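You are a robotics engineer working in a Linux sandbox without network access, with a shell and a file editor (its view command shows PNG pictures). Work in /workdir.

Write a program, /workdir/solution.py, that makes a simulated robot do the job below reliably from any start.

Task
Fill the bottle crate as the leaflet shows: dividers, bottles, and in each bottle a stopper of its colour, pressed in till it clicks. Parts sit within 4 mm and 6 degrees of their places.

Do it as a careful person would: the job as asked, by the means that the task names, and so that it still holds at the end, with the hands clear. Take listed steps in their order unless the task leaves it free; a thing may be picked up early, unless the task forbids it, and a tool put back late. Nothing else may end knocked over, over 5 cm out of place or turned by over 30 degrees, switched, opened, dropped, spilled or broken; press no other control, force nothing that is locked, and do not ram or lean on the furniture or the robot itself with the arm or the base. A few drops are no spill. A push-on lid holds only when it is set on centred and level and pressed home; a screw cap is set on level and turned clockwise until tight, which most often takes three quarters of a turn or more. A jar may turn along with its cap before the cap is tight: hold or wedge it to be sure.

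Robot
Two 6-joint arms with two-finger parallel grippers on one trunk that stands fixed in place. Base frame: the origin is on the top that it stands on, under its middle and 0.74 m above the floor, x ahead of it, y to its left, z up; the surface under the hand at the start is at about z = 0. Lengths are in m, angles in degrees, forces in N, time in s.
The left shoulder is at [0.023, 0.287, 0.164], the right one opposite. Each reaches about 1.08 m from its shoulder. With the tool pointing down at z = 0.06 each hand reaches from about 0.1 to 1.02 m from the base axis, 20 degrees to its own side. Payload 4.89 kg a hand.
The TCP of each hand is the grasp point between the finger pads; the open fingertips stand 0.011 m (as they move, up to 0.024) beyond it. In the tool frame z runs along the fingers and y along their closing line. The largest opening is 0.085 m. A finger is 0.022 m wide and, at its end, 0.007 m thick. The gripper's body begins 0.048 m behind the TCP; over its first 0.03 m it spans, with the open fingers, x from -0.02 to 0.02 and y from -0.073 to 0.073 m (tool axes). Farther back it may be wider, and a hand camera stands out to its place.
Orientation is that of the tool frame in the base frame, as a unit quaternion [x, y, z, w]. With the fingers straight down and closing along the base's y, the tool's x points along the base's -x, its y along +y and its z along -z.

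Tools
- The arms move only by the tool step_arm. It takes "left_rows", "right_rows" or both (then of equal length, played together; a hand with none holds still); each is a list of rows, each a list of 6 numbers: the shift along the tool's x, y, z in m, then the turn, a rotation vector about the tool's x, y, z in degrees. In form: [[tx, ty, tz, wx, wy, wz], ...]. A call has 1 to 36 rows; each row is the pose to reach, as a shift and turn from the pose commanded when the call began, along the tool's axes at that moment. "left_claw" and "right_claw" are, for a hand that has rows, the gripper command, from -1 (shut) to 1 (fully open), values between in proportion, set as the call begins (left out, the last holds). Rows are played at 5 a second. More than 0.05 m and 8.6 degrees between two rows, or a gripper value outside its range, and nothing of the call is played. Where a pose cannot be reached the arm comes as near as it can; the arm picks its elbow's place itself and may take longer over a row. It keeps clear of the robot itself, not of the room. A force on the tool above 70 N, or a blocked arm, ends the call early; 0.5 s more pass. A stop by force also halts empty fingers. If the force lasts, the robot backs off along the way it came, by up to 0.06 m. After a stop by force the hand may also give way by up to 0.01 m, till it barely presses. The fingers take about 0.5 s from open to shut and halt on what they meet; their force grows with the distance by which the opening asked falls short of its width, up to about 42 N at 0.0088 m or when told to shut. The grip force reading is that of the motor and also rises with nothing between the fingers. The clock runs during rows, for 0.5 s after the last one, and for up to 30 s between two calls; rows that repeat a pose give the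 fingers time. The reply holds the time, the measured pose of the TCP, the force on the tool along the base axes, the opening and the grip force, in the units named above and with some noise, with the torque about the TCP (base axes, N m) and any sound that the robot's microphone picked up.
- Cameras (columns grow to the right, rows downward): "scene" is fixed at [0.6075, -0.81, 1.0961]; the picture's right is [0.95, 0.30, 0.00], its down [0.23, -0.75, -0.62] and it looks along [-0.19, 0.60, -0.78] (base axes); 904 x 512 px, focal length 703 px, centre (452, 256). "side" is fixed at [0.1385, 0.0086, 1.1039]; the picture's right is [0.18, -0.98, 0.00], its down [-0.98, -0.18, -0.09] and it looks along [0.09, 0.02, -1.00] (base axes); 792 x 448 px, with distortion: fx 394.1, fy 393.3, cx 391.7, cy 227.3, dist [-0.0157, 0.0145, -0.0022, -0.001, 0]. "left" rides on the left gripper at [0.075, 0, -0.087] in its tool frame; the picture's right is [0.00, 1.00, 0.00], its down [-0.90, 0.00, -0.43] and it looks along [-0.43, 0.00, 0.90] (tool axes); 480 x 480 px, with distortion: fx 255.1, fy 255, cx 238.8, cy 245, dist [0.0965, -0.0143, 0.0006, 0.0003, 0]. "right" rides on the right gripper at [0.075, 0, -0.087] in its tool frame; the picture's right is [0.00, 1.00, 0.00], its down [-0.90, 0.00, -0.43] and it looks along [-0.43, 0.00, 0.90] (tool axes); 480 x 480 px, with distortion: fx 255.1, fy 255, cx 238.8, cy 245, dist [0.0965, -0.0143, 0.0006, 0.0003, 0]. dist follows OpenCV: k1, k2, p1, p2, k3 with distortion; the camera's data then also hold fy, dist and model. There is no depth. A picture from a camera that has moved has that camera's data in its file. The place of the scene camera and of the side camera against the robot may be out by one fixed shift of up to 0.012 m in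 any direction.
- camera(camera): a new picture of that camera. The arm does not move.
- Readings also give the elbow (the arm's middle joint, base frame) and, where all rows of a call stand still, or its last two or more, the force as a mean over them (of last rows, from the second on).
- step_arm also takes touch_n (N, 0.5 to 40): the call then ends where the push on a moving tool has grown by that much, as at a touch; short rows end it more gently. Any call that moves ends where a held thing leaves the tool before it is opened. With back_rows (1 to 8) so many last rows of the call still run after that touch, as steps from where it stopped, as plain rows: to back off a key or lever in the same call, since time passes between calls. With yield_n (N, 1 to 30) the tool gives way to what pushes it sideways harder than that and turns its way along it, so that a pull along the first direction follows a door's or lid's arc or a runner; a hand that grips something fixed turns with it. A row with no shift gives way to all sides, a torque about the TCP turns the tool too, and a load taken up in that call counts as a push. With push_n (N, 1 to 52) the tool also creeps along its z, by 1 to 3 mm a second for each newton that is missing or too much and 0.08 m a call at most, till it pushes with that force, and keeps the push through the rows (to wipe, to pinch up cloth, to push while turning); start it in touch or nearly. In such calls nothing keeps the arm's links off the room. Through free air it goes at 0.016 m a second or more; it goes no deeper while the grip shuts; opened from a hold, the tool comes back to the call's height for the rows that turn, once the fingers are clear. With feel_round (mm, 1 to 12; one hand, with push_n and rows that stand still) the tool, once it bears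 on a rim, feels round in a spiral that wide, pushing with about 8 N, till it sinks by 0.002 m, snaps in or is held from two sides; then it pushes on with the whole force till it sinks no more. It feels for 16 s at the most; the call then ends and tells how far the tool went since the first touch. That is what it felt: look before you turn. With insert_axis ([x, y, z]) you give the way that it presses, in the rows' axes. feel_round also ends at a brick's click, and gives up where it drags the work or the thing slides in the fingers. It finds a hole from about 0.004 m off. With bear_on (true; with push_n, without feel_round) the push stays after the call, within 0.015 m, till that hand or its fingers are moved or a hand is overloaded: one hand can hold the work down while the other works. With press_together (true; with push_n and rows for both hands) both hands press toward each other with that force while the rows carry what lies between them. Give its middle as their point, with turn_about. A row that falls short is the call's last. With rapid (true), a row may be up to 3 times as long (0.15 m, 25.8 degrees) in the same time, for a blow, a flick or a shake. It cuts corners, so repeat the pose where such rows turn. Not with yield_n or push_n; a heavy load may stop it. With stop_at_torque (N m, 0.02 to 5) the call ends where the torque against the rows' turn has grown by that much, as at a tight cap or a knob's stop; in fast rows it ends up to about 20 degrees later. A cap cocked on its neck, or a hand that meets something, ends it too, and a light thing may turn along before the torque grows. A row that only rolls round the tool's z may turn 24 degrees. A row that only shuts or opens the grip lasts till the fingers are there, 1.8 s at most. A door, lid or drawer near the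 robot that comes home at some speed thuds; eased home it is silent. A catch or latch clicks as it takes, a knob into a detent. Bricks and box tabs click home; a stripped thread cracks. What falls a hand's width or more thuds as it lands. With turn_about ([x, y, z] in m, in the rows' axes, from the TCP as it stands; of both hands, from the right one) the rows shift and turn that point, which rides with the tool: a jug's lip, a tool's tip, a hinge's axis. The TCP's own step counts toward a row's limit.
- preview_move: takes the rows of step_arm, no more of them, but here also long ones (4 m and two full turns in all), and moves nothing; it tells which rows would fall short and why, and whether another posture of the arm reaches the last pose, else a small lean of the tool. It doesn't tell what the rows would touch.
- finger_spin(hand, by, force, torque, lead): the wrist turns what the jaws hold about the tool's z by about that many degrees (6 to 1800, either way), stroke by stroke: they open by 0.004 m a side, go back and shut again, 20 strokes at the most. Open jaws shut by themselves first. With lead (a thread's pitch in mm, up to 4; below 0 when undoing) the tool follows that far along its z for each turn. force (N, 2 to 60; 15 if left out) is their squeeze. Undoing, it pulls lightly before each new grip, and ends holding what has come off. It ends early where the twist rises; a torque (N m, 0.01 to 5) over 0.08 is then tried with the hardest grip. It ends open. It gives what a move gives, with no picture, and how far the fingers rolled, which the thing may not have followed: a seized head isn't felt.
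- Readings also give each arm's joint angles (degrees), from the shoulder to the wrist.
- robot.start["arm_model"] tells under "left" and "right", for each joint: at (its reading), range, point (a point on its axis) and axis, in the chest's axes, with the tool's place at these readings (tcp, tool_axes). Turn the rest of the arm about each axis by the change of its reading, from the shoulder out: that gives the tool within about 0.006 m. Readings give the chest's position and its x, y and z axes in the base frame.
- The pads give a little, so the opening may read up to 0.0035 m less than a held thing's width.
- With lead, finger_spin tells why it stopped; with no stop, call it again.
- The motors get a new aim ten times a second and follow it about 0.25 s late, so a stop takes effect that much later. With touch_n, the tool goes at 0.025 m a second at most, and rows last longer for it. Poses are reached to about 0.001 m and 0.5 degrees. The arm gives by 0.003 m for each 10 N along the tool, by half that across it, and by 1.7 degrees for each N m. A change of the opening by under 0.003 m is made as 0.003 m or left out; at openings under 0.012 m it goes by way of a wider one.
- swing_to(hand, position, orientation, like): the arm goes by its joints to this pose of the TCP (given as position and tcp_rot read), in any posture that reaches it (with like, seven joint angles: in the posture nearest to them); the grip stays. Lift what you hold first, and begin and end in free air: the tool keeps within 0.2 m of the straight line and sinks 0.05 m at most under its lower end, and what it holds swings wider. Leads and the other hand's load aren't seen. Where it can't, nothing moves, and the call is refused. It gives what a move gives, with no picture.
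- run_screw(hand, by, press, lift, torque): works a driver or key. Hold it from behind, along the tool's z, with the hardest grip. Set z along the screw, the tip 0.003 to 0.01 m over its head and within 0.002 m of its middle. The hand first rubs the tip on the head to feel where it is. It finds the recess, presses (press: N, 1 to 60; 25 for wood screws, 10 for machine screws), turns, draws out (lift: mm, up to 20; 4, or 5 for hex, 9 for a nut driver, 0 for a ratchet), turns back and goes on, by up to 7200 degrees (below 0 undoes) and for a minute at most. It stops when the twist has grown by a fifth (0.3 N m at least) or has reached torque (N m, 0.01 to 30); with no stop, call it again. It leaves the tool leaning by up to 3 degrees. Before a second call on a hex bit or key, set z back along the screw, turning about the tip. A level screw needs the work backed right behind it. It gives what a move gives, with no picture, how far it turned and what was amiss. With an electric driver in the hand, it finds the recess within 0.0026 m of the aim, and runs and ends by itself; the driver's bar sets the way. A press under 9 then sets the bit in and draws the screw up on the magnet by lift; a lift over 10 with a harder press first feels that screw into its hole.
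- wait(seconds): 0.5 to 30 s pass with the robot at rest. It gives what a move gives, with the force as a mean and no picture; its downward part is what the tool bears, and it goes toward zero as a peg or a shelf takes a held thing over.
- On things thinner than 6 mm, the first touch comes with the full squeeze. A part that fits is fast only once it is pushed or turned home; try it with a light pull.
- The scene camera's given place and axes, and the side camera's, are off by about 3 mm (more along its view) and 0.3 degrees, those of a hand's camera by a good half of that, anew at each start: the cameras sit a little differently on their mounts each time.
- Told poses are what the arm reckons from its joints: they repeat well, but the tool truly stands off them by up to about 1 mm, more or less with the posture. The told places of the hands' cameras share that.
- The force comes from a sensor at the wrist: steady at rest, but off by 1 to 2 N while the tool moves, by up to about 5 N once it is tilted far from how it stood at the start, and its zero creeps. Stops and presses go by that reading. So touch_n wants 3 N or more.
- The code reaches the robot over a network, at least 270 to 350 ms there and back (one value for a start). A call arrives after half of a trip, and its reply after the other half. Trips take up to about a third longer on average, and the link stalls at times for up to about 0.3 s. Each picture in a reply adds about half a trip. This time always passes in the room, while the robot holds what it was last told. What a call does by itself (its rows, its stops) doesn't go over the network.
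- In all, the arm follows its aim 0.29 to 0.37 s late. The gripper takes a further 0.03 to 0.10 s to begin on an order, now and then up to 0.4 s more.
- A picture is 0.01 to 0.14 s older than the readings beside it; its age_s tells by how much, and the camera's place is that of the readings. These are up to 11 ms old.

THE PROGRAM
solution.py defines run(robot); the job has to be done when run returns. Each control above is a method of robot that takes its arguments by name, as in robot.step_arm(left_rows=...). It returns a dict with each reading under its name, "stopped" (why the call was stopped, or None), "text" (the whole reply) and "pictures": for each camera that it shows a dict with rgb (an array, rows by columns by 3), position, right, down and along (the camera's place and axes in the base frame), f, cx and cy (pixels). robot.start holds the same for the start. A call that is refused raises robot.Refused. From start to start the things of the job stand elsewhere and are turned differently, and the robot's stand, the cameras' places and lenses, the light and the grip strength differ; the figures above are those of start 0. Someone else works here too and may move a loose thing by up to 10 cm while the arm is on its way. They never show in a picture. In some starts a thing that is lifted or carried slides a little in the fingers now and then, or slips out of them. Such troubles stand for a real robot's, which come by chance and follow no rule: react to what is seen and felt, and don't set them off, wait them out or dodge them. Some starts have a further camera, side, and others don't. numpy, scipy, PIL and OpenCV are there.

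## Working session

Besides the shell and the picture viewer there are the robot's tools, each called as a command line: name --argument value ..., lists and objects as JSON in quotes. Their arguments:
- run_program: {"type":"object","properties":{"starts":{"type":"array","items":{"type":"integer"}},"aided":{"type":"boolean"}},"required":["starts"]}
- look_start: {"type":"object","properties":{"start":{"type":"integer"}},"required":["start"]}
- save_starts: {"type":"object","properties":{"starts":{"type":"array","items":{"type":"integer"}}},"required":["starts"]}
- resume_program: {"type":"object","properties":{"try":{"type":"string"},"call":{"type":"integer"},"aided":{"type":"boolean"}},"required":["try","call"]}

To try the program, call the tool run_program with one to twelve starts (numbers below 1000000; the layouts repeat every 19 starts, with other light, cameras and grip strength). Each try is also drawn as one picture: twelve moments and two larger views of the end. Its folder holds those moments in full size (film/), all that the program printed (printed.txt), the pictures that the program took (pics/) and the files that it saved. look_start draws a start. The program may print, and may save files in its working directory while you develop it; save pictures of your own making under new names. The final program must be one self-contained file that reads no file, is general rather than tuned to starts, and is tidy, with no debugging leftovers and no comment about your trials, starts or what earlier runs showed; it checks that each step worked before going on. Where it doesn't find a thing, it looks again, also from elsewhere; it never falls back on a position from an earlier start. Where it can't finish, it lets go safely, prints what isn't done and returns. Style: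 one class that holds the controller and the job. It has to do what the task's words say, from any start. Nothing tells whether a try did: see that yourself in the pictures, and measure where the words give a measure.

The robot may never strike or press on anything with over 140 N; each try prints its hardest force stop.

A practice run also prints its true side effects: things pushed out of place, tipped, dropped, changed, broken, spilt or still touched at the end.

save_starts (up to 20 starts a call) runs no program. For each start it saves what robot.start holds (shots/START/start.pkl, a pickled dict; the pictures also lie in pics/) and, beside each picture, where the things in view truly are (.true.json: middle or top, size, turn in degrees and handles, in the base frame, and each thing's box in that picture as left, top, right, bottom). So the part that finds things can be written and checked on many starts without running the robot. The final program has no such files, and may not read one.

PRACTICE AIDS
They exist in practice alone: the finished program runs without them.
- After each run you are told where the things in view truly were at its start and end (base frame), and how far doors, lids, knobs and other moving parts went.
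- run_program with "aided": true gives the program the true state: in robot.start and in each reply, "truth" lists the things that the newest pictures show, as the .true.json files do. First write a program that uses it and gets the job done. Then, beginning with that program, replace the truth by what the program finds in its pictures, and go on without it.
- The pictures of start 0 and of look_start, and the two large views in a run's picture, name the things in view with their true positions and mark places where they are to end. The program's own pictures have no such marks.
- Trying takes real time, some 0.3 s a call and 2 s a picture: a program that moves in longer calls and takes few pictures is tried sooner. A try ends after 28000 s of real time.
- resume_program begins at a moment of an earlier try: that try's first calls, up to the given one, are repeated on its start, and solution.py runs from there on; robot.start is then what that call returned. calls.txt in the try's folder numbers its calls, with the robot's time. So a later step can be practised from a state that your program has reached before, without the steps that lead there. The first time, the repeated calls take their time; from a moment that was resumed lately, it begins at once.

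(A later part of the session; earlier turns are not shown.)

run_program --starts '[110,111,112,113,114]'

```text
start 110: the program ran to its end; ended at 767 s after 354 calls; force stops 0; side effects: none; picture: runs/054_start110/film.png
truly, at the start (base frame, m): slotted divider middle [0.594, -0.219, 0.044], turned -11.0 degrees; slotted divider middle [0.584, -0.274, 0.044], turned -11.0 degrees; cream liqueur bottle middle [0.232, 0.269, 0.075], turned -163.0 degrees; red liqueur bottle middle [0.366, 0.175, 0.075], turned 2.0 degrees; red liqueur bottle middle [0.452, 0.21, 0.075], turned -156.0 degrees; green liqueur bottle middle [0.423, 0.046, 0.075], turned -169.0 degrees; green liqueur bottle middle [0.192, -0.095, 0.075], turned 15.0 degrees; cream stopper middle [0.468, -0.479, 0.015], turned 121.0 degrees; cream stopper middle [0.482, -0.269, 0.015], turned -97.0 degrees; red stopper middle [0.419, -0.337, 0.015], turned 52.0 degrees; red stopper middle [0.226, -0.209, 0.015], turned 162.0 degrees; green stopper middle [0.494, -0.077, 0.015], turned -69.0 degrees; green stopper middle [0.163, -0.341, 0.015], turned -140.0 degrees; leaflet middle [0.636, 0.071, 0.133], turned -88.0 degrees; divider rack middle [0.589, -0.246, 0.013], turned -11.0 degrees; stopper block middle [0.314, -0.385, 0.01], turned -90.0 degrees
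truly, at the end (base frame, m): slotted divider middle [0.359, -0.08, 0.04], turned 0.0 degrees; slotted divider middle [0.359, -0.141, 0.04], turned 1.0 degrees; cream liqueur bottle middle [0.389, -0.048, 0.083], turned 171.0 degrees; cream liqueur bottle middle [0.328, -0.048, 0.083], turned -171.0 degrees; red liqueur bottle middle [0.389, -0.112, 0.083], turned -27.0 degrees; red liqueur bottle middle [0.326, -0.111, 0.083], turned -173.0 degrees; green liqueur bottle middle [0.327, -0.174, 0.083], turned -180.0 degrees; green liqueur bottle middle [0.389, -0.173, 0.083], turned -11.0 degrees; cream stopper middle [0.389, -0.048, 0.159], turned -172.0 degrees; cream stopper middle [0.328, -0.048, 0.159], turned -50.0 degrees; red stopper middle [0.389, -0.112, 0.159], turned 117.0 degrees; red stopper middle [0.326, -0.111, 0.159], turned -145.0 degrees; green stopper middle [0.389, -0.173, 0.159], turned -54.0 degrees; green stopper middle [0.327, -0.174, 0.159], turned -147.0 degrees; bottle crate middle [0.358, -0.11, 0.035], turned -90.0 degrees
Trying again: the bottle slipped out of the fingers.
The crate is filled.

start 111: the program ran to its end; ended at 824 s after 377 calls; force stops 0; side effects: none; picture: runs/054_start111/film.png
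truly, at the start (base frame, m): slotted divider middle [0.468, -0.188, 0.044], turned -15.0 degrees; slotted divider middle [0.454, -0.242, 0.044], turned -15.0 degrees; cream liqueur bottle middle [0.229, 0.034, 0.075], turned 104.0 degrees; cream liqueur bottle middle [0.436, 0.27, 0.075], turned 7.0 degrees; red liqueur bottle middle [0.411, 0.376, 0.075], turned 179.0 degrees; red liqueur bottle middle [0.495, 0.112, 0.075], turned -127.0 degrees; green liqueur bottle middle [0.523, 0.374, 0.075], turned -53.0 degrees; green liqueur bottle middle [0.127, 0.08, 0.075], turned 167.0 degrees; cream stopper middle [0.324, -0.161, 0.015], turned 78.0 degrees; cream stopper middle [0.44, -0.44, 0.015], turned 26.0 degrees; red stopper middle [0.198, -0.064, 0.015], turned 101.0 degrees; red stopper middle [0.119, -0.251, 0.015], turned -15.0 degrees; green stopper middle [0.412, -0.334, 0.015], turned -99.0 degrees; green stopper middle [0.589, -0.178, 0.015], turned -178.0 degrees; leaflet middle [0.658, 0.095, 0.133], turned -91.0 degrees; divider rack middle [0.461, -0.215, 0.013], turned -15.0 degrees
truly, at the end (base frame, m): slotted divider middle [0.361, 0.019, 0.04], turned 180.0 degrees; slotted divider middle [0.361, -0.043, 0.04], turned 0.0 degrees; cream liqueur bottle middle [0.392, 0.049, 0.083], turned 89.0 degrees; cream liqueur bottle middle [0.33, 0.05, 0.083], turned -1.0 degrees; red liqueur bottle middle [0.33, -0.014, 0.083], turned 149.0 degrees; red liqueur bottle middle [0.392, -0.014, 0.083], turned -161.0 degrees; green liqueur bottle middle [0.33, -0.075, 0.083], turned -114.0 degrees; green liqueur bottle middle [0.39, -0.074, 0.083], turned 134.0 degrees; cream stopper middle [0.392, 0.049, 0.159], turned 127.0 degrees; cream stopper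 middle [0.33, 0.05, 0.159], turned 56.0 degrees; red stopper middle [0.392, -0.014, 0.159], turned 25.0 degrees; red stopper middle [0.33, -0.014, 0.159], turned 1.0 degrees; green stopper middle [0.33, -0.075, 0.159], turned -56.0 degrees; green stopper middle [0.39, -0.074, 0.159], turned -175.0 degrees; bottle crate middle [0.361, -0.012, 0.035], turned -90.0 degrees; divider rack middle [0.461, -0.216, 0.013], turned -15.0 degrees
Trying again: the stopper does not show where it should be.
Trying again: the stopper does not show where it should be.
The crate is filled.

start 112: the program ran to its end; ended at 755 s after 357 calls; force stops 0; side effects: none; picture: runs/054_start112/film.png
truly, at the start (base frame, m): slotted divider middle [0.48, -0.128, 0.044], turned 3.0 degrees; slotted divider middle [0.483, -0.184, 0.044], turned 3.0 degrees; cream liqueur bottle middle [0.185, 0.179, 0.075], turned 88.0 degrees; cream liqueur bottle middle [0.424, 0.271, 0.075], turned 89.0 degrees; red liqueur bottle middle [0.381, 0.434, 0.075], turned -75.0 degrees; red liqueur bottle middle [0.472, 0.372, 0.075], turned -94.0 degrees; green liqueur bottle middle [0.433, 0.546, 0.075], turned 149.0 degrees; green liqueur bottle middle [0.214, 0.314, 0.075], turned -179.0 degrees; cream stopper middle [0.298, -0.317, 0.015], turned 176.0 degrees; cream stopper middle [0.469, 0.016, 0.015], turned 131.0 degrees; red stopper middle [0.191, -0.14, 0.015], turned -63.0 degrees; red stopper middle [0.089, -0.242, 0.015], turned -1.0 degrees; green stopper middle [0.217, -0.061, 0.015], turned -4.0 degrees; green stopper middle [0.15, -0.245, 0.015], turned 101.0 degrees; leaflet middle [0.648, 0.177, 0.133], turned -96.0 degrees; divider rack middle [0.481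, -0.156, 0.013], turned 3.0 degrees
truly, at the end (base frame, m): slotted divider middle [0.358, 0.059, 0.04], turned 0.0 degrees; slotted divider middle [0.358, 0.12, 0.04], turned 0.0 degrees; cream liqueur bottle middle [0.389, 0.152, 0.083], turned 91.0 degrees; cream liqueur bottle middle [0.328, 0.151, 0.083], turned 70.0 degrees; red liqueur bottle middle [0.327, 0.089, 0.083], turned -130.0 degrees; red liqueur bottle middle [0.389, 0.089, 0.083], turned -101.0 degrees; green liqueur bottle middle [0.327, 0.027, 0.083], turned -13.0 degrees; green liqueur bottle middle [0.39, 0.026, 0.083], turned 162.0 degrees; cream stopper middle [0.389, 0.152, 0.159], turned -158.0 degrees; cream stopper middle [0.328, 0.151, 0.159], turned 132.0 degrees; red stopper middle [0.389, 0.089, 0.159], turned -9.0 degrees; red stopper middle [0.327, 0.089, 0.159], turned 62.0 degrees; green stopper middle [0.39, 0.026, 0.159], turned 24.0 degrees; green stopper middle [0.327, 0.027, 0.159], turned 115.0 degrees; bottle crate middle [0.358, 0.089, 0.035], turned -90.0 degrees; stopper block middle [0.314, -0.185, 0.01], turned -90.0 degrees
Trying again: the bottle stopped 64 mm above its seat.
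The crate is filled.

start 113: the program ran to its end; ended at 749 s after 343 calls; force stops 0; side effects: none; picture: runs/054_start113/film.png
truly, at the start (base frame, m): slotted divider middle [0.522, -0.279, 0.044], turned -8.0 degrees; slotted divider middle [0.513, -0.334, 0.044], turned -8.0 degrees; cream liqueur bottle middle [0.505, -0.045, 0.075], turned -49.0 degrees; cream liqueur bottle middle [0.345, 0.142, 0.075], turned 18.0 degrees; red liqueur bottle middle [0.435, 0.309, 0.075], turned -28.0 degrees; red liqueur bottle middle [0.459, 0.057, 0.075], turned 159.0 degrees; green liqueur bottle middle [0.482, -0.164, 0.075], turned -163.0 degrees; green liqueur bottle middle [0.222, 0.07, 0.075], turned -19.0 degrees; cream stopper middle [0.656, -0.304, 0.015], turned -143.0 degrees; cream stopper middle [0.206, -0.044, 0.015], turned 92.0 degrees; red stopper middle [0.387, -0.526, 0.015], turned 69.0 degrees; red stopper middle [0.185, -0.244, 0.015], turned 121.0 degrees; green stopper middle [0.44, -0.449, 0.015], turned -69.0 degrees; green stopper middle [0.106, -0.27, 0.015], turned 137.0 degrees; leaflet middle [0.667, 0.028, 0.133], turned -90.0 degrees; divider rack middle [0.517, -0.307, 0.013], turned -8.0 degrees
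truly, at the end (base frame, m): slotted divider middle [0.359, -0.142, 0.04], turned 0.0 degrees; slotted divider middle [0.359, -0.079, 0.04], turned 0.0 degrees; cream liqueur bottle middle [0.39, -0.048, 0.083], turned -37.0 degrees; cream liqueur bottle middle [0.328, -0.049, 0.083], turned 2.0 degrees; red liqueur bottle middle [0.327, -0.111, 0.083], turned -50.0 degrees; red liqueur bottle middle [0.391, -0.11, 0.083], turned 176.0 degrees; green liqueur bottle middle [0.39, -0.172, 0.083], turned -161.0 degrees; green liqueur bottle middle [0.328, -0.172, 0.083], turned -45.0 degrees; cream stopper middle [0.328, -0.049, 0.159], turned -103.0 degrees; cream stopper middle [0.39, -0.048, 0.159], turned 68.0 degrees; red stopper middle [0.327, -0.111, 0.159], turned -15.0 degrees; red stopper middle [0.391, -0.11, 0.159], turned 161.0 degrees; green stopper middle [0.328, -0.172, 0.159], turned -10.0 degrees; green stopper middle [0.39, -0.172, 0.159], turned 164.0 degrees; bottle crate middle [0.359, -0.11, 0.035], turned -90.0 degrees; stopper block middle [0.314, -0.385, 0.01], turned -90.0 degrees
Trying again: the fingers did not close on the stopper.
Trying again: the stopper does not show where it should be.
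The crate is filled.

start 114: the program ran to its end; ended at 907 s after 427 calls; force stops 0; side effects: none; picture: runs/054_start114/film.png
truly, at the start (base frame, m): slotted divider middle [0.569, -0.204, 0.044], turned -28.0 degrees; slotted divider middle [0.543, -0.254, 0.044], turned -28.0 degrees; cream liqueur bottle middle [0.354, 0.149, 0.075], turned -31.0 degrees; cream liqueur bottle middle [0.482, 0.242, 0.075], turned -45.0 degrees; red liqueur bottle middle [0.185, 0.103, 0.075], turned 0.0 degrees; red liqueur bottle middle [0.518, -0.087, 0.075], turned 8.0 degrees; green liqueur bottle middle [0.096, 0.117, 0.075], turned 156.0 degrees; green liqueur bottle middle [0.196, 0.394, 0.075], turned 75.0 degrees; cream stopper middle [0.161, -0.057, 0.015], turned 79.0 degrees; cream stopper middle [0.157, -0.165, 0.015], turned -65.0 degrees; red stopper middle [0.362, -0.148, 0.015], turned -15.0 degrees; red stopper middle [0.28, -0.414, 0.013], turned 177.0 degrees; green stopper middle [0.434, -0.353, 0.015], turned -148.0 degrees; green stopper middle [0.136, -0.108, 0.015], turned -95.0 degrees; leaflet middle [0.674, 0.11, 0.133], turned -90.0 degrees; divider rack middle [0.556, -0.229, 0.013], turned -28.0 degrees
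truly, at the end (base frame, m): slotted divider middle [0.36, -0.041, 0.04], turned 0.0 degrees; slotted divider middle [0.359, 0.021, 0.04], turned 0.0 degrees; cream liqueur bottle middle [0.391, 0.052, 0.083], turned -45.0 degrees; cream liqueur bottle middle [0.33, 0.052, 0.083], turned -51.0 degrees; red liqueur bottle middle [0.391, -0.01, 0.083], turned 1.0 degrees; red liqueur bottle middle [0.329, -0.01, 0.083], turned 7.0 degrees; green liqueur bottle middle [0.391, -0.072, 0.083], turned 114.0 degrees; green liqueur bottle middle [0.328, -0.073, 0.083], turned 34.0 degrees; cream stopper middle [0.391, 0.052, 0.159], turned 65.0 degrees; cream stopper middle [0.33, 0.052, 0.159], turned -53.0 degrees; red stopper middle [0.391, -0.01, 0.159], turned 29.0 degrees; red stopper middle [0.329, -0.01, 0.159], turned -56.0 degrees; green stopper middle [0.391, -0.072, 0.159], turned -84.0 degrees; green stopper middle [0.328, -0.073, 0.159], turned -140.0 degrees; bottle crate middle [0.359, -0.01, 0.035], turned -90.0 degrees
Trying again: the divider slipped out of the fingers.
Trying again: the bottle slipped out of the fingers.
Trying again: the bottle slipped out of the fingers.
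The crate is filled.
```

```bash
cd /workdir; cmp solution.py v/final_c.py && echo same; ls runs | tail -8; for s in 110 111 112 113 114; do echo == $s; cat runs/054_start$s/printed.txt; ls runs/054_start$s | tr '\n' ' '; echo; done; head -5 runs/054_start110/calls.txt | cut -c1-300
```

```text
same
053_start96
053_start97
053_start98
054_start110
054_start111
054_start112
054_start113
054_start114
== 110
Trying again: the bottle slipped out of the fingers.
The crate is filled.
calls.txt film film.png pics printed.txt solution.py 
== 111
Trying again: the stopper does not show where it should be.
Trying again: the stopper does not show where it should be.
The crate is filled.
calls.txt film film.png pics printed.txt solution.py 
== 112
Trying again: the bottle stopped 64 mm above its seat.
The crate is filled.
calls.txt film film.png pics printed.txt solution.py 
== 113
Trying again: the fingers did not close on the stopper.
Trying again: the stopper does not show where it should be.
The crate is filled.
calls.txt film film.png pics printed.txt solution.py 
== 114
Trying again: the divider slipped out of the fingers.
Trying again: the bottle slipped out of the fingers.
Trying again: the bottle slipped out of the fingers.
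The crate is filled.
calls.txt film film.png pics printed.txt solution.py 
1 0.3 s preview_move
2 2.9 s step_arm
3 3.2 s camera
4 4.8 s preview_move
5 7.0 s step_arm
```

View /workdir/runs/054_start114/film.png

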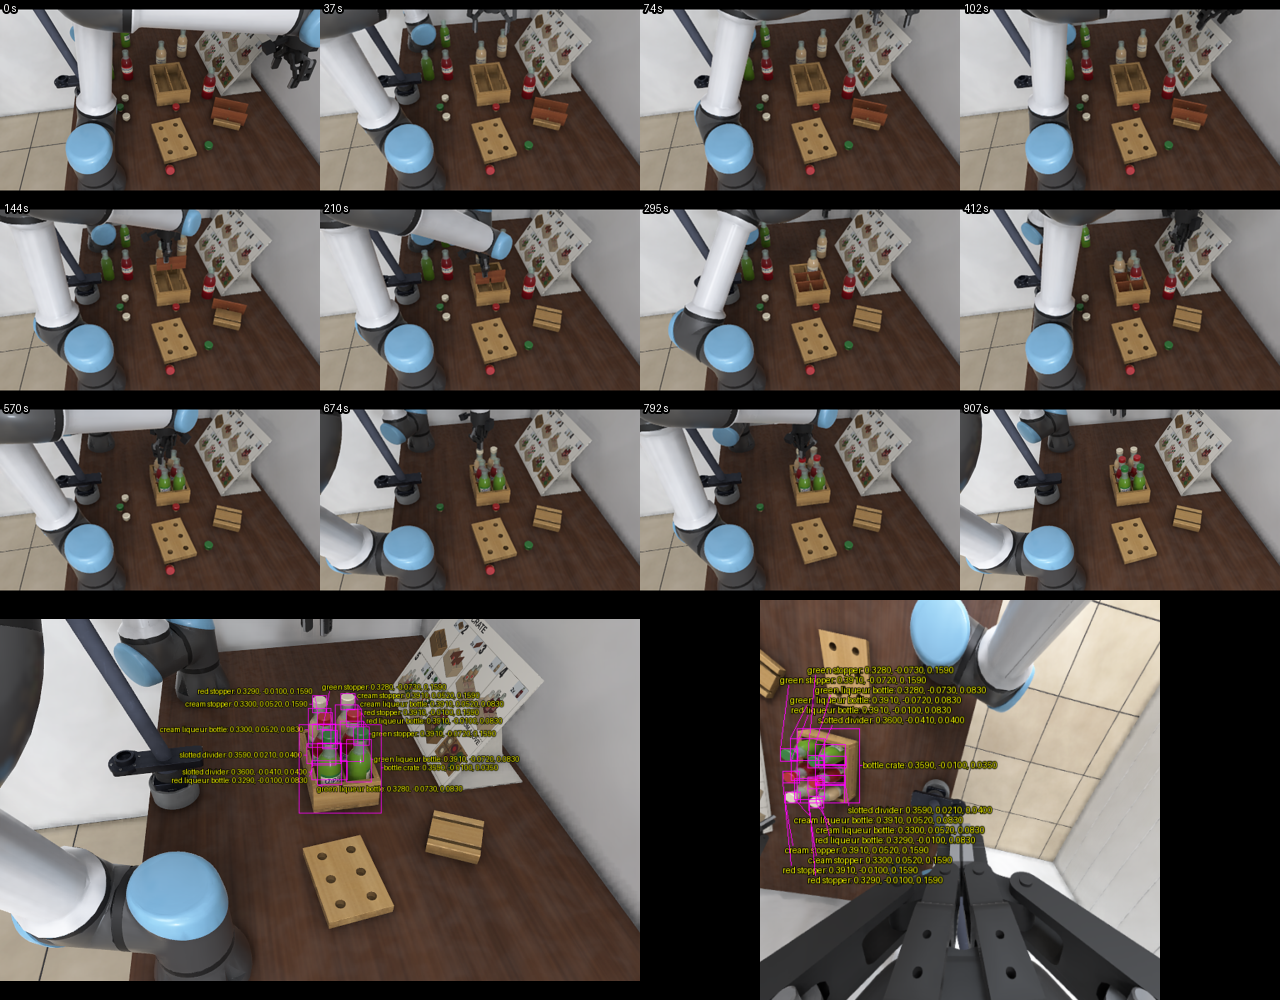

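run_program --starts '[115,116,117,118,119]'

```text
start 115: the program ran to its end; ended at 728 s after 346 calls; force stops 0; side effects: none; picture: runs/055_start115/film.png
truly, at the start (base frame, m): slotted divider middle [0.523, -0.112, 0.044], turned -5.0 degrees; slotted divider middle [0.519, -0.168, 0.044], turned -5.0 degrees; cream liqueur bottle middle [0.208, -0.076, 0.075], turned -72.0 degrees; cream liqueur bottle middle [0.235, 0.33, 0.075], turned 3.0 degrees; red liqueur bottle middle [0.419, 0.319, 0.075], turned 69.0 degrees; red liqueur bottle middle [0.178, 0.382, 0.075], turned 176.0 degrees; green liqueur bottle middle [0.324, 0.29, 0.075], turned -178.0 degrees; green liqueur bottle middle [0.217, 0.147, 0.075], turned 85.0 degrees; cream stopper middle [0.385, -0.059, 0.015], turned -160.0 degrees; cream stopper middle [0.52, -0.259, 0.015], turned -161.0 degrees; red stopper middle [0.213, 0.021, 0.015], turned 131.0 degrees; red stopper middle [0.609, -0.033, 0.015], turned -74.0 degrees; green stopper middle [0.099, -0.113, 0.015], turned -15.0 degrees; green stopper middle [0.486, 0.109, 0.015], turned 135.0 degrees; leaflet middle [0.636, 0.218, 0.133], turned -85.0 degrees; bottle crate middle [0.36, 0.09, 0.035], turned -90.0 degrees
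truly, at the end (base frame, m): slotted divider middle [0.364, 0.122, 0.04], turned 0.0 degrees; slotted divider middle [0.364, 0.06, 0.04], turned -1.0 degrees; cream liqueur bottle middle [0.396, 0.155, 0.083], turned -39.0 degrees; cream liqueur bottle middle [0.334, 0.154, 0.083], turned -12.0 degrees; red liqueur bottle middle [0.396, 0.09, 0.083], turned 29.0 degrees; red liqueur bottle middle [0.334, 0.091, 0.083], turned 178.0 degrees; green liqueur bottle middle [0.333, 0.03, 0.083], turned 169.0 degrees; green liqueur bottle middle [0.397, 0.028, 0.083], turned 57.0 degrees; cream stopper middle [0.334, 0.154, 0.159], turned -85.0 degrees; cream stopper middle [0.396, 0.155, 0.159], turned -111.0 degrees; red stopper middle [0.396, 0.09, 0.159], turned 119.0 degrees; red stopper middle [0.334, 0.091, 0.159], turned -55.0 degrees; green stopper middle [0.397, 0.028, 0.159], turned 60.0 degrees; green stopper middle [0.333, 0.03, 0.159], turned 171.0 degrees; bottle crate middle [0.364, 0.091, 0.035], turned -90.0 degrees; stopper block middle [0.314, -0.185, 0.01], turned -90.0 degrees
The crate is filled.

start 116: the program ran to its end; ended at 719 s after 335 calls; force stops 0; side effects: none; picture: runs/055_start116/film.png
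truly, at the start (base frame, m): slotted divider middle [0.532, -0.09, 0.044], turned -2.0 degrees; slotted divider middle [0.531, -0.146, 0.044], turned -2.0 degrees; cream liqueur bottle middle [0.201, 0.105, 0.075], turned 86.0 degrees; cream liqueur bottle middle [0.423, 0.243, 0.075], turned -111.0 degrees; red liqueur bottle middle [0.209, 0.356, 0.075], turned -27.0 degrees; red liqueur bottle middle [0.445, 0.53, 0.075], turned 70.0 degrees; green liqueur bottle middle [0.176, 0.22, 0.075], turned 125.0 degrees; green liqueur bottle middle [0.469, 0.358, 0.075], turned -144.0 degrees; cream stopper middle [0.199, 0.011, 0.015], turned 6.0 degrees; cream stopper middle [0.095, -0.129, 0.015], turned 172.0 degrees; red stopper middle [0.614, -0.216, 0.015], turned -141.0 degrees; red stopper middle [0.483, -0.036, 0.015], turned -89.0 degrees; green stopper middle [0.43, -0.25, 0.013], turned 106.0 degrees; green stopper middle [0.266, -0.065, 0.015], turned 41.0 degrees; leaflet middle [0.674, 0.21, 0.133], turned -90.0 degrees; divider rack middle [0.531, -0.118, 0.013], turned -2.0 degrees
truly, at the end (base frame, m): slotted divider middle [0.359, 0.058, 0.04], turned 0.0 degrees; slotted divider middle [0.36, 0.121, 0.04], turned 0.0 degrees; cream liqueur bottle middle [0.392, 0.151, 0.083], turned 104.0 degrees; cream liqueur bottle middle [0.33, 0.151, 0.083], turned -122.0 degrees; red liqueur bottle middle [0.39, 0.088, 0.083], turned -41.0 degrees; red liqueur bottle middle [0.327, 0.091, 0.083], turned 37.0 degrees; green liqueur bottle middle [0.389, 0.027, 0.083], turned 91.0 degrees; green liqueur bottle middle [0.33, 0.028, 0.083], turned 164.0 degrees; cream stopper middle [0.392, 0.151, 0.159], turned 1.0 degrees; cream stopper middle [0.33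, 0.151, 0.159], turned -115.0 degrees; red stopper middle [0.39, 0.088, 0.159], turned -146.0 degrees; red stopper middle [0.327, 0.091, 0.159], turned -84.0 degrees; green stopper middle [0.33, 0.028, 0.159], turned 148.0 degrees; green stopper middle [0.389, 0.027, 0.159], turned -9.0 degrees; bottle crate middle [0.36, 0.09, 0.035], turned -90.0 degrees; stopper block middle [0.34, -0.206, 0.01], turned -81.0 degrees
The crate is filled.

start 117: the program ran to its end; ended at 753 s after 357 calls; force stops 0; side effects: none; picture: runs/055_start117/film.png
truly, at the start (base frame, m): slotted divider middle [0.415, -0.205, 0.044], turned 9.0 degrees; slotted divider middle [0.424, -0.261, 0.044], turned 9.0 degrees; cream liqueur bottle middle [0.332, 0.193, 0.075], turned 10.0 degrees; cream liqueur bottle middle [0.398, 0.319, 0.075], turned 125.0 degrees; red liqueur bottle middle [0.188, -0.002, 0.075], turned -19.0 degrees; red liqueur bottle middle [0.5, 0.101, 0.075], turned 72.0 degrees; green liqueur bottle middle [0.218, 0.11, 0.075], turned 38.0 degrees; green liqueur bottle middle [0.207, 0.3, 0.075], turned -61.0 degrees; cream stopper middle [0.337, -0.333, 0.015], turned 99.0 degrees; cream stopper middle [0.385, -0.478, 0.015], turned -125.0 degrees; red stopper middle [0.342, -0.184, 0.015], turned -169.0 degrees; red stopper middle [0.155, -0.069, 0.015], turned 5.0 degrees; green stopper middle [0.2, -0.388, 0.015], turned -123.0 degrees; green stopper middle [0.483, -0.109, 0.015], turned -160.0 degrees; leaflet middle [0.648, 0.144, 0.133], turned -91.0 degrees; bottle crate middle [0.36, -0.01, 0.035], turned -90.0 degrees
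truly, at the end (base frame, m): slotted divider middle [0.359, 0.02, 0.04], turned 0.0 degrees; slotted divider middle [0.36, -0.042, 0.04], turned 0.0 degrees; cream liqueur bottle middle [0.391, 0.051, 0.083], turned -6.0 degrees; cream liqueur bottle middle [0.329, 0.051, 0.083], turned 121.0 degrees; red liqueur bottle middle [0.391, -0.011, 0.083], turned -9.0 degrees; red liqueur bottle middle [0.328, -0.01, 0.083], turned 72.0 degrees; green liqueur bottle middle [0.39, -0.072, 0.083], turned 19.0 degrees; green liqueur bottle middle [0.33, -0.071, 0.083], turned -103.0 degrees; cream stopper middle [0.329, 0.051, 0.159], turned 68.0 degrees; cream stopper middle [0.391, 0.051, 0.159], turned -65.0 degrees; red stopper middle [0.328, -0.01, 0.159], turned 60.0 degrees; red stopper middle [0.391, -0.011, 0.159], turned 29.0 degrees; green stopper middle [0.33, -0.071, 0.159], turned -160.0 degrees; green stopper middle [0.39, -0.072, 0.159], turned 179.0 degrees; bottle crate middle [0.359, -0.01, 0.035], turned -90.0 degrees; divider rack middle [0.42, -0.233, 0.013], turned 9.0 degrees
Trying again: the left arm did not get where it was sent: None.
The crate is filled.

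start 118: the program ran to its end; ended at 1195 s after 535 calls; force stops 0; side effects: none; picture: runs/055_start118/film.png
truly, at the start (base frame, m): slotted divider middle [0.528, -0.208, 0.044], turned -31.0 degrees; slotted divider middle [0.499, -0.256, 0.044], turned -31.0 degrees; cream liqueur bottle middle [0.269, 0.092, 0.075], turned 120.0 degrees; cream liqueur bottle middle [0.259, 0.324, 0.075], turned -70.0 degrees; red liqueur bottle middle [0.192, 0.194, 0.075], turned -164.0 degrees; red liqueur bottle middle [0.438, 0.023, 0.075], turned 69.0 degrees; green liqueur bottle middle [0.167, 0.062, 0.075], turned -145.0 degrees; green liqueur bottle middle [0.389, 0.149, 0.075], turned -64.0 degrees; cream stopper middle [0.016, -0.124, 0.015], turned -173.0 degrees; cream stopper middle [0.476, -0.05, 0.015], turned -23.0 degrees; red stopper middle [0.123, -0.059, 0.015], turned 2.0 degrees; red stopper middle [0.405, -0.375, 0.015], turned 117.0 degrees; green stopper middle [0.374, -0.238, 0.015], turned -119.0 degrees; green stopper middle [0.149, -0.325, 0.015], turned -97.0 degrees; leaflet middle [0.619, 0.125, 0.133], turned -89.0 degrees; divider rack middle [0.514, -0.232, 0.013], turned -31.0 degrees
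truly, at the end (base frame, m): slotted divider middle [0.31, -0.091, 0.04], turned 1.0 degrees; slotted divider middle [0.31, -0.029, 0.04], turned 0.0 degrees; cream liqueur bottle middle [0.341, 0.001, 0.083], turned 108.0 degrees; cream liqueur bottle middle [0.279, 0.001, 0.083], turned -93.0 degrees; red liqueur bottle middle [0.279, -0.06, 0.083], turned 160.0 degrees; red liqueur bottle middle [0.341, -0.06, 0.083], turned 40.0 degrees; green liqueur bottle middle [0.344, -0.122, 0.083], turned 172.0 degrees; green liqueur bottle middle [0.281, -0.122, 0.083], turned -78.0 degrees; cream stopper middle [0.279, 0.001, 0.159], turned -102.0 degrees; cream stopper middle [0.341, 0.001, 0.159], turned -20.0 degrees; red stopper middle [0.279, -0.06, 0.159], turned 34.0 degrees; red stopper middle [0.341, -0.06, 0.159], turned 162.0 degrees; green stopper middle [0.344, -0.122, 0.159], turned 72.0 degrees; green stopper middle [0.281, -0.122, 0.159], turned -26.0 degrees; bottle crate middle [0.31, -0.06, 0.035], turned -90.0 degrees
Trying again: the stopper slipped out of the fingers.
Trying again: no free way to the stopper's seat.
Trying again: no free way to the stopper's seat.
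Trying again: no free way to the stopper's seat.
Trying again: the stopper had to be let go where it was.
Trying again: the stopper did not click.
Trying again: the stopper did not click.
Trying again: the stopper did not click.
Trying again: the stopper did not click.
Trying again: the stopper did not click.
Trying again: the stopper did not click.
Trying again: the stopper did not click.
The crate is filled.

start 119: the program ran to its end; ended at 807 s after 355 calls; force stops 0; side effects: none; picture: runs/055_start119/film.png
truly, at the start (base frame, m): slotted divider middle [0.486, -0.009, 0.044], turned -11.0 degrees; slotted divider middle [0.476, -0.064, 0.044], turned -11.0 degrees; cream liqueur bottle middle [0.364, 0.39, 0.075], turned 64.0 degrees; cream liqueur bottle middle [0.354, 0.579, 0.075], turned 93.0 degrees; red liqueur bottle middle [0.505, 0.426, 0.075], turned 169.0 degrees; red liqueur bottle middle [0.207, 0.612, 0.075], turned 30.0 degrees; green liqueur bottle middle [0.327, 0.483, 0.075], turned 71.0 degrees; green liqueur bottle middle [0.446, 0.547, 0.075], turned 138.0 degrees; cream stopper middle [0.196, -0.125, 0.015], turned -36.0 degrees; cream stopper middle [0.144, 0.158, 0.015], turned 93.0 degrees; red stopper middle [0.483, -0.167, 0.015], turned -87.0 degrees; red stopper middle [0.236, 0.202, 0.015], turned -153.0 degrees; green stopper middle [0.484, 0.121, 0.015], turned 5.0 degrees; green stopper middle [0.35, 0.041, 0.015], turned 24.0 degrees; divider rack middle [0.481, -0.036, 0.013], turned -11.0 degrees; bottle crate middle [0.36, 0.19, 0.035], turned -90.0 degrees
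truly, at the end (base frame, m): slotted divider middle [0.359, 0.221, 0.04], turned 0.0 degrees; slotted divider middle [0.359, 0.159, 0.04], turned 0.0 degrees; cream liqueur bottle middle [0.39, 0.253, 0.083], turned 61.0 degrees; cream liqueur bottle middle [0.328, 0.251, 0.083], turned 37.0 degrees; red liqueur bottle middle [0.39, 0.191, 0.083], turned 136.0 degrees; red liqueur bottle middle [0.328, 0.191, 0.083], turned -57.0 degrees; green liqueur bottle middle [0.329, 0.128, 0.083], turned -2.0 degrees; green liqueur bottle middle [0.39, 0.128, 0.083], turned 82.0 degrees; cream stopper middle [0.39, 0.253, 0.159], turned 7.0 degrees; cream stopper middle [0.328, 0.251, 0.159], turned 120.0 degrees; red stopper middle [0.39, 0.191, 0.159], turned -33.0 degrees; red stopper middle [0.328, 0.191, 0.159], turned -102.0 degrees; green stopper middle [0.39, 0.128, 0.159], turned -31.0 degrees; green stopper middle [0.329, 0.128, 0.159], turned 4.0 degrees; stopper block middle [0.314, -0.085, 0.01], turned -90.0 degrees; bottle crate middle [0.359, 0.19, 0.035], turned -90.0 degrees
Trying again: the stopper does not show where it should be.
The crate is filled.
```

```bash
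cd /workdir; cmp solution.py v/final_c.py && echo same; cat runs/055_start118/printed.txt; ls runs/055_start118/pics | wc -l; ls runs/055_start118/pics | tail -70 | tr '\n' ' '; echo; ls runs/055_start118/film; awk 'NR>300' runs/055_start118/calls.txt | grep -v preview | awk '{printf "%s:%s:%s ", $1,$2,substr($4,1,4)} END{print ""}'; cat replay.py
```

```text
same
Trying again: the stopper slipped out of the fingers.
Trying again: no free way to the stopper's seat.
Trying again: no free way to the stopper's seat.
Trying again: no free way to the stopper's seat.
Trying again: the stopper had to be let go where it was.
Trying again: the stopper did not click.
Trying again: the stopper did not click.
Trying again: the stopper did not click.
Trying again: the stopper did not click.
Trying again: the stopper did not click.
Trying again: the stopper did not click.
Trying again: the stopper did not click.
The crate is filled.
140
211_right.json 211_right.png 215_right.json 215_right.png 222_right.json 222_right.png 230_right.json 230_right.png 243_left.json 243_left.png 251_left.json 251_left.png 258_left.json 258_left.png 268_left.json 268_left.png 275_left.json 275_left.png 283_left.json 283_left.png 294_left.json 294_left.png 301_left.json 301_left.png 309_left.json 309_left.png 318_left.json 318_left.png 330_left.json 330_left.png 334_left.json 334_left.png 348_left.json 348_left.png 352_left.json 352_left.png 360_left.json 360_left.png 366_left.json 366_left.png 370_left.json 370_left.png 377_left.json 377_left.png 383_left.json 383_left.png 386_left.json 386_left.png 389_left.json 389_left.png 397_left.json 397_left.png 400_left.json 400_left.png 407_left.json 407_left.png 507_left.json 507_left.png 517_left.json 517_left.png 525_left.json 525_left.png 545_left.json 545_left.png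 548_left.json 548_left.png 557_left.json 557_left.png 576_left.json 576_left.png 
00_0s.png
01_36s.png
02_75s.png
03_137s.png
04_199s.png
05_282s.png
06_394s.png
07_545s.png
08_729s.png
09_898s.png
10_1057s.png
11_1195s.png
301:632.5:step 302:632.8:came 304:645.3:step 305:645.6:came 306:648.7:step 307:651.2:step 308:653.0:step 309:654.4:step 311:663.1:step 312:664.3:step 313:664.6:came 314:666.2:step 315:670.2:step 316:672.0:step 317:673.8:step 318:675.5:step 319:675.8:came 321:695.6:step 322:696.0:came 323:698.7:step 324:701.2:step 325:703.0:step 326:704.5:step 328:707.6:step 329:707.9:came 330:709.5:step 331:713.6:step 332:715.1:step 333:716.9:step 334:718.7:step 335:719.0:came 337:724.7:step 338:725.0:came 340:728.9:step 341:729.2:came 342:731.8:step 343:734.4:step 344:736.2:step 345:737.7:step 347:746.2:step 348:746.5:came 350:749.1:step 351:749.4:came 352:752.1:step 353:756.5:step 354:757.6:step 355:760.8:step 356:762.6:step 357:764.3:step 358:764.6:came 360:767.6:step 361:771.8:step 362:774.3:step 363:776.9:step 364:779.4:step 365:782.0:step 366:784.6:step 367:786.1:step 368:787.9:step 369:789.2:step 371:791.8:step 372:795.8:step 373:798.3:step 374:800.9:step 375:803.5:step 376:806.0:step 377:808.6:step 378:810.1:step 379:811.9:step 380:813.3:step 383:817.1:step 385:821.1:step 386:825.2:step 387:827.7:step 388:830.3:step 389:832.9:step 390:835.4:step 391:838.0:step 392:839.5:step 393:841.3:step 394:842.6:step 396:845.2:step 397:849.1:step 398:851.7:step 399:854.3:step 400:856.8:step 401:859.4:step 402:862.0:step 403:863.5:step 404:865.3:step 405:866.6:step 407:869.9:step 408:874.0:step 409:876.5:step 410:879.1:step 411:881.6:step 412:884.2:step 413:886.8:step 414:888.3:step 415:890.1:step 416:891.5:step 418:894.0:step 419:898.1:step 420:900.7:step 421:903.2:step 422:905.8:step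 423:908.4:step 424:910.9:step 425:912.5:step 426:914.2:step 427:915.6:step 429:920.5:step 430:924.6:step 431:927.2:step 432:929.7:step 433:932.3:step 434:934.8:step 435:937.4:step 436:939.0:step 437:940.7:step 438:942.1:step 440:944.6:step 441:948.7:step 442:951.2:step 443:953.8:step 444:955.4:step 447:971.7:step 452:978.2:step 453:978.5:came 455:996.5:step 456:998.1:step 457:1002.4:step 458:1004.4:step 459:1007.9:step 460:1009.7:step 461:1011.7:step 462:1012.0:came 464:1027.9:step 465:1032.3:step 466:1034.5:step 467:1036.8:step 468:1038.6:step 469:1040.5:step 470:1040.8:came 483:1088.8:step 484:1093.2:step 485:1095.0:step 486:1097.3:step 487:1099.1:step 488:1101.0:step 489:1101.3:came 491:1108.3:step 492:1108.6:came 493:1111.5:step 494:1114.0:step 495:1115.8:step 496:1117.3:step 498:1126.0:step 499:1132.3:step 500:1132.7:came 501:1135.3:step 502:1138.2:step 503:1139.4:step 504:1141.7:step 505:1142.9:step 506:1145.4:step 507:1146.5:step 508:1149.0:step 509:1150.2:step 510:1152.6:step 511:1153.8:step 512:1156.2:step 513:1157.3:step 514:1161.1:step 515:1162.2:step 516:1164.4:step 517:1166.1:step 518:1167.9:step 519:1168.2:came 521:1171.8:step 522:1176.4:step 523:1179.0:step 524:1181.6:step 525:1183.1:step 526:1184.9:step 527:1186.0:step 530:1188.9:step 532:1191.4:step 533:1193.2:step 534:1194.4:step 
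"""replays the pictures of an unaided run through the map: python3 replay.py RUNDIR count"""
import sys,glob,json,pickle,re,numpy as np,cv2
from types import SimpleNamespace as NS
from scipy.spatial.transform import Rotation as R
import core,data
def pics(path):
    out=[]
    for f in sorted(glob.glob(path+'/pics/*.png')):
        if f.split('/')[-1].startswith('000'): continue
        p=json.load(open(f[:-3]+'json')); p['file']=f; p['hand']=f[:-4].split('_')[-1]; out.append(p)
    return out
def make(path,cls=core.CrateFiller):
    s=re.search(r'start(\d+)',path).group(1); start=pickle.load(open(f'shots/{s}/start.pkl','rb'))
    rob=NS(start=start); c=cls(rob); c.state={k:v for k,v in start.items()}; return c
def show(c,p,opening=0.0852):
    h=p['hand']; p['rgb']=cv2.imread(p['file'])[...,::-1].copy()
    tool=c.lens_pose(p)@np.linalg.inv(c.told_mount[h]); q=c.joints_for(h,tool)[0]
    if not np.isnan(q[0]): c.state[h+'_joint angles']=np.insert(q,2,0).tolist()
    c.state[h+'_gripper_width']=opening
    c.robot.camera=lambda camera:dict(pictures={h:p}); return c.look(h)
if __name__=='__main__':
    c=make(sys.argv[1]); nm=lambda x:f"{x.colour or ''} {x.kind}#{x.serial} {np.round(x.pose[:2,3],3).tolist()} y{c.yaw_of(x.pose):.0f} q{x.quality:.2f}"
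    for p in pics(sys.argv[1])[:int(sys.argv[2])]:
        b=list(c.things); v=show(c,p); print(p['file'].split('/')[-1],np.round(c.table_edges,2).tolist(),np.round(c.table_tones[p['hand']][-1:],2).tolist())
        for x in b:
            if x not in c.things: print('   gone',nm(x))
        for x in c.things:
            if x not in b: print('   new',nm(x))
```

View /workdir/runs/055_start118/film.png

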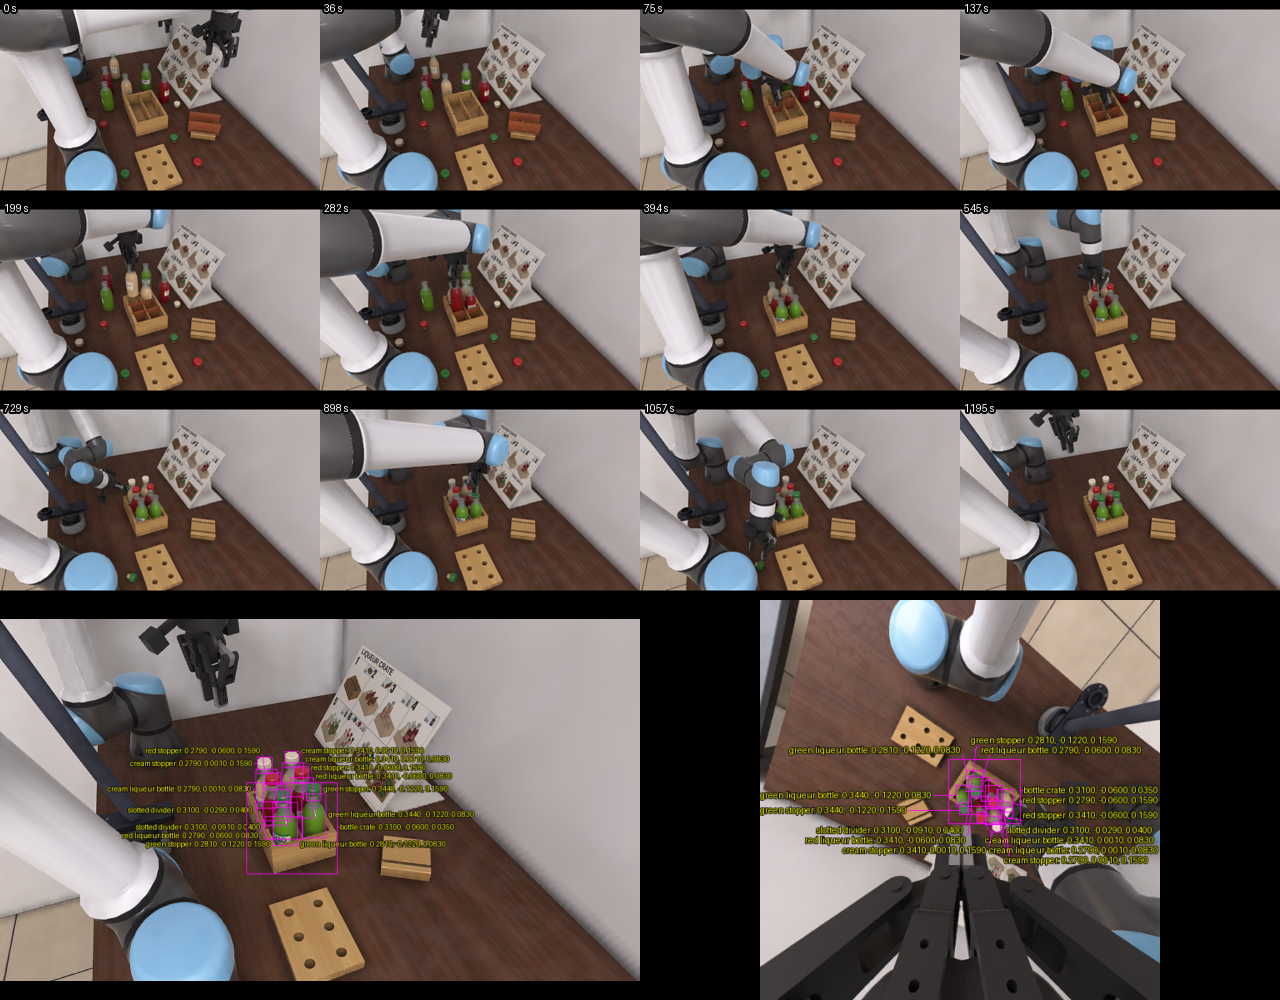

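```bash
cd /workdir; python3 - <<'E'
import cv2,numpy as np
d='runs/055_start118/pics/'
ids=[348,352,360,366,370,377,383,386,389,397,400,407]
ims=[]
for i in ids:
    im=cv2.imread(f'{d}{i}_left.png'); im=cv2.resize(im,(400,400)); cv2.putText(im,str(i),(5,25),0,.8,(0,255,255),2); ims.append(im)
cv2.imwrite('pics/m118.png',np.vstack([np.hstack(ims[k:k+4]) for k in (0,4,8)]))
im=cv2.imread(d+'407_left.png'); cv2.imwrite('pics/m118b.png',np.hstack([cv2.resize(cv2.imread(f'{d}{i}_left.png')[120:400,100:380],None,fx=2.4,fy=2.4,interpolation=cv2.INTER_CUBIC) for i in (400,407)]))
E
```

```text
(no output)
```

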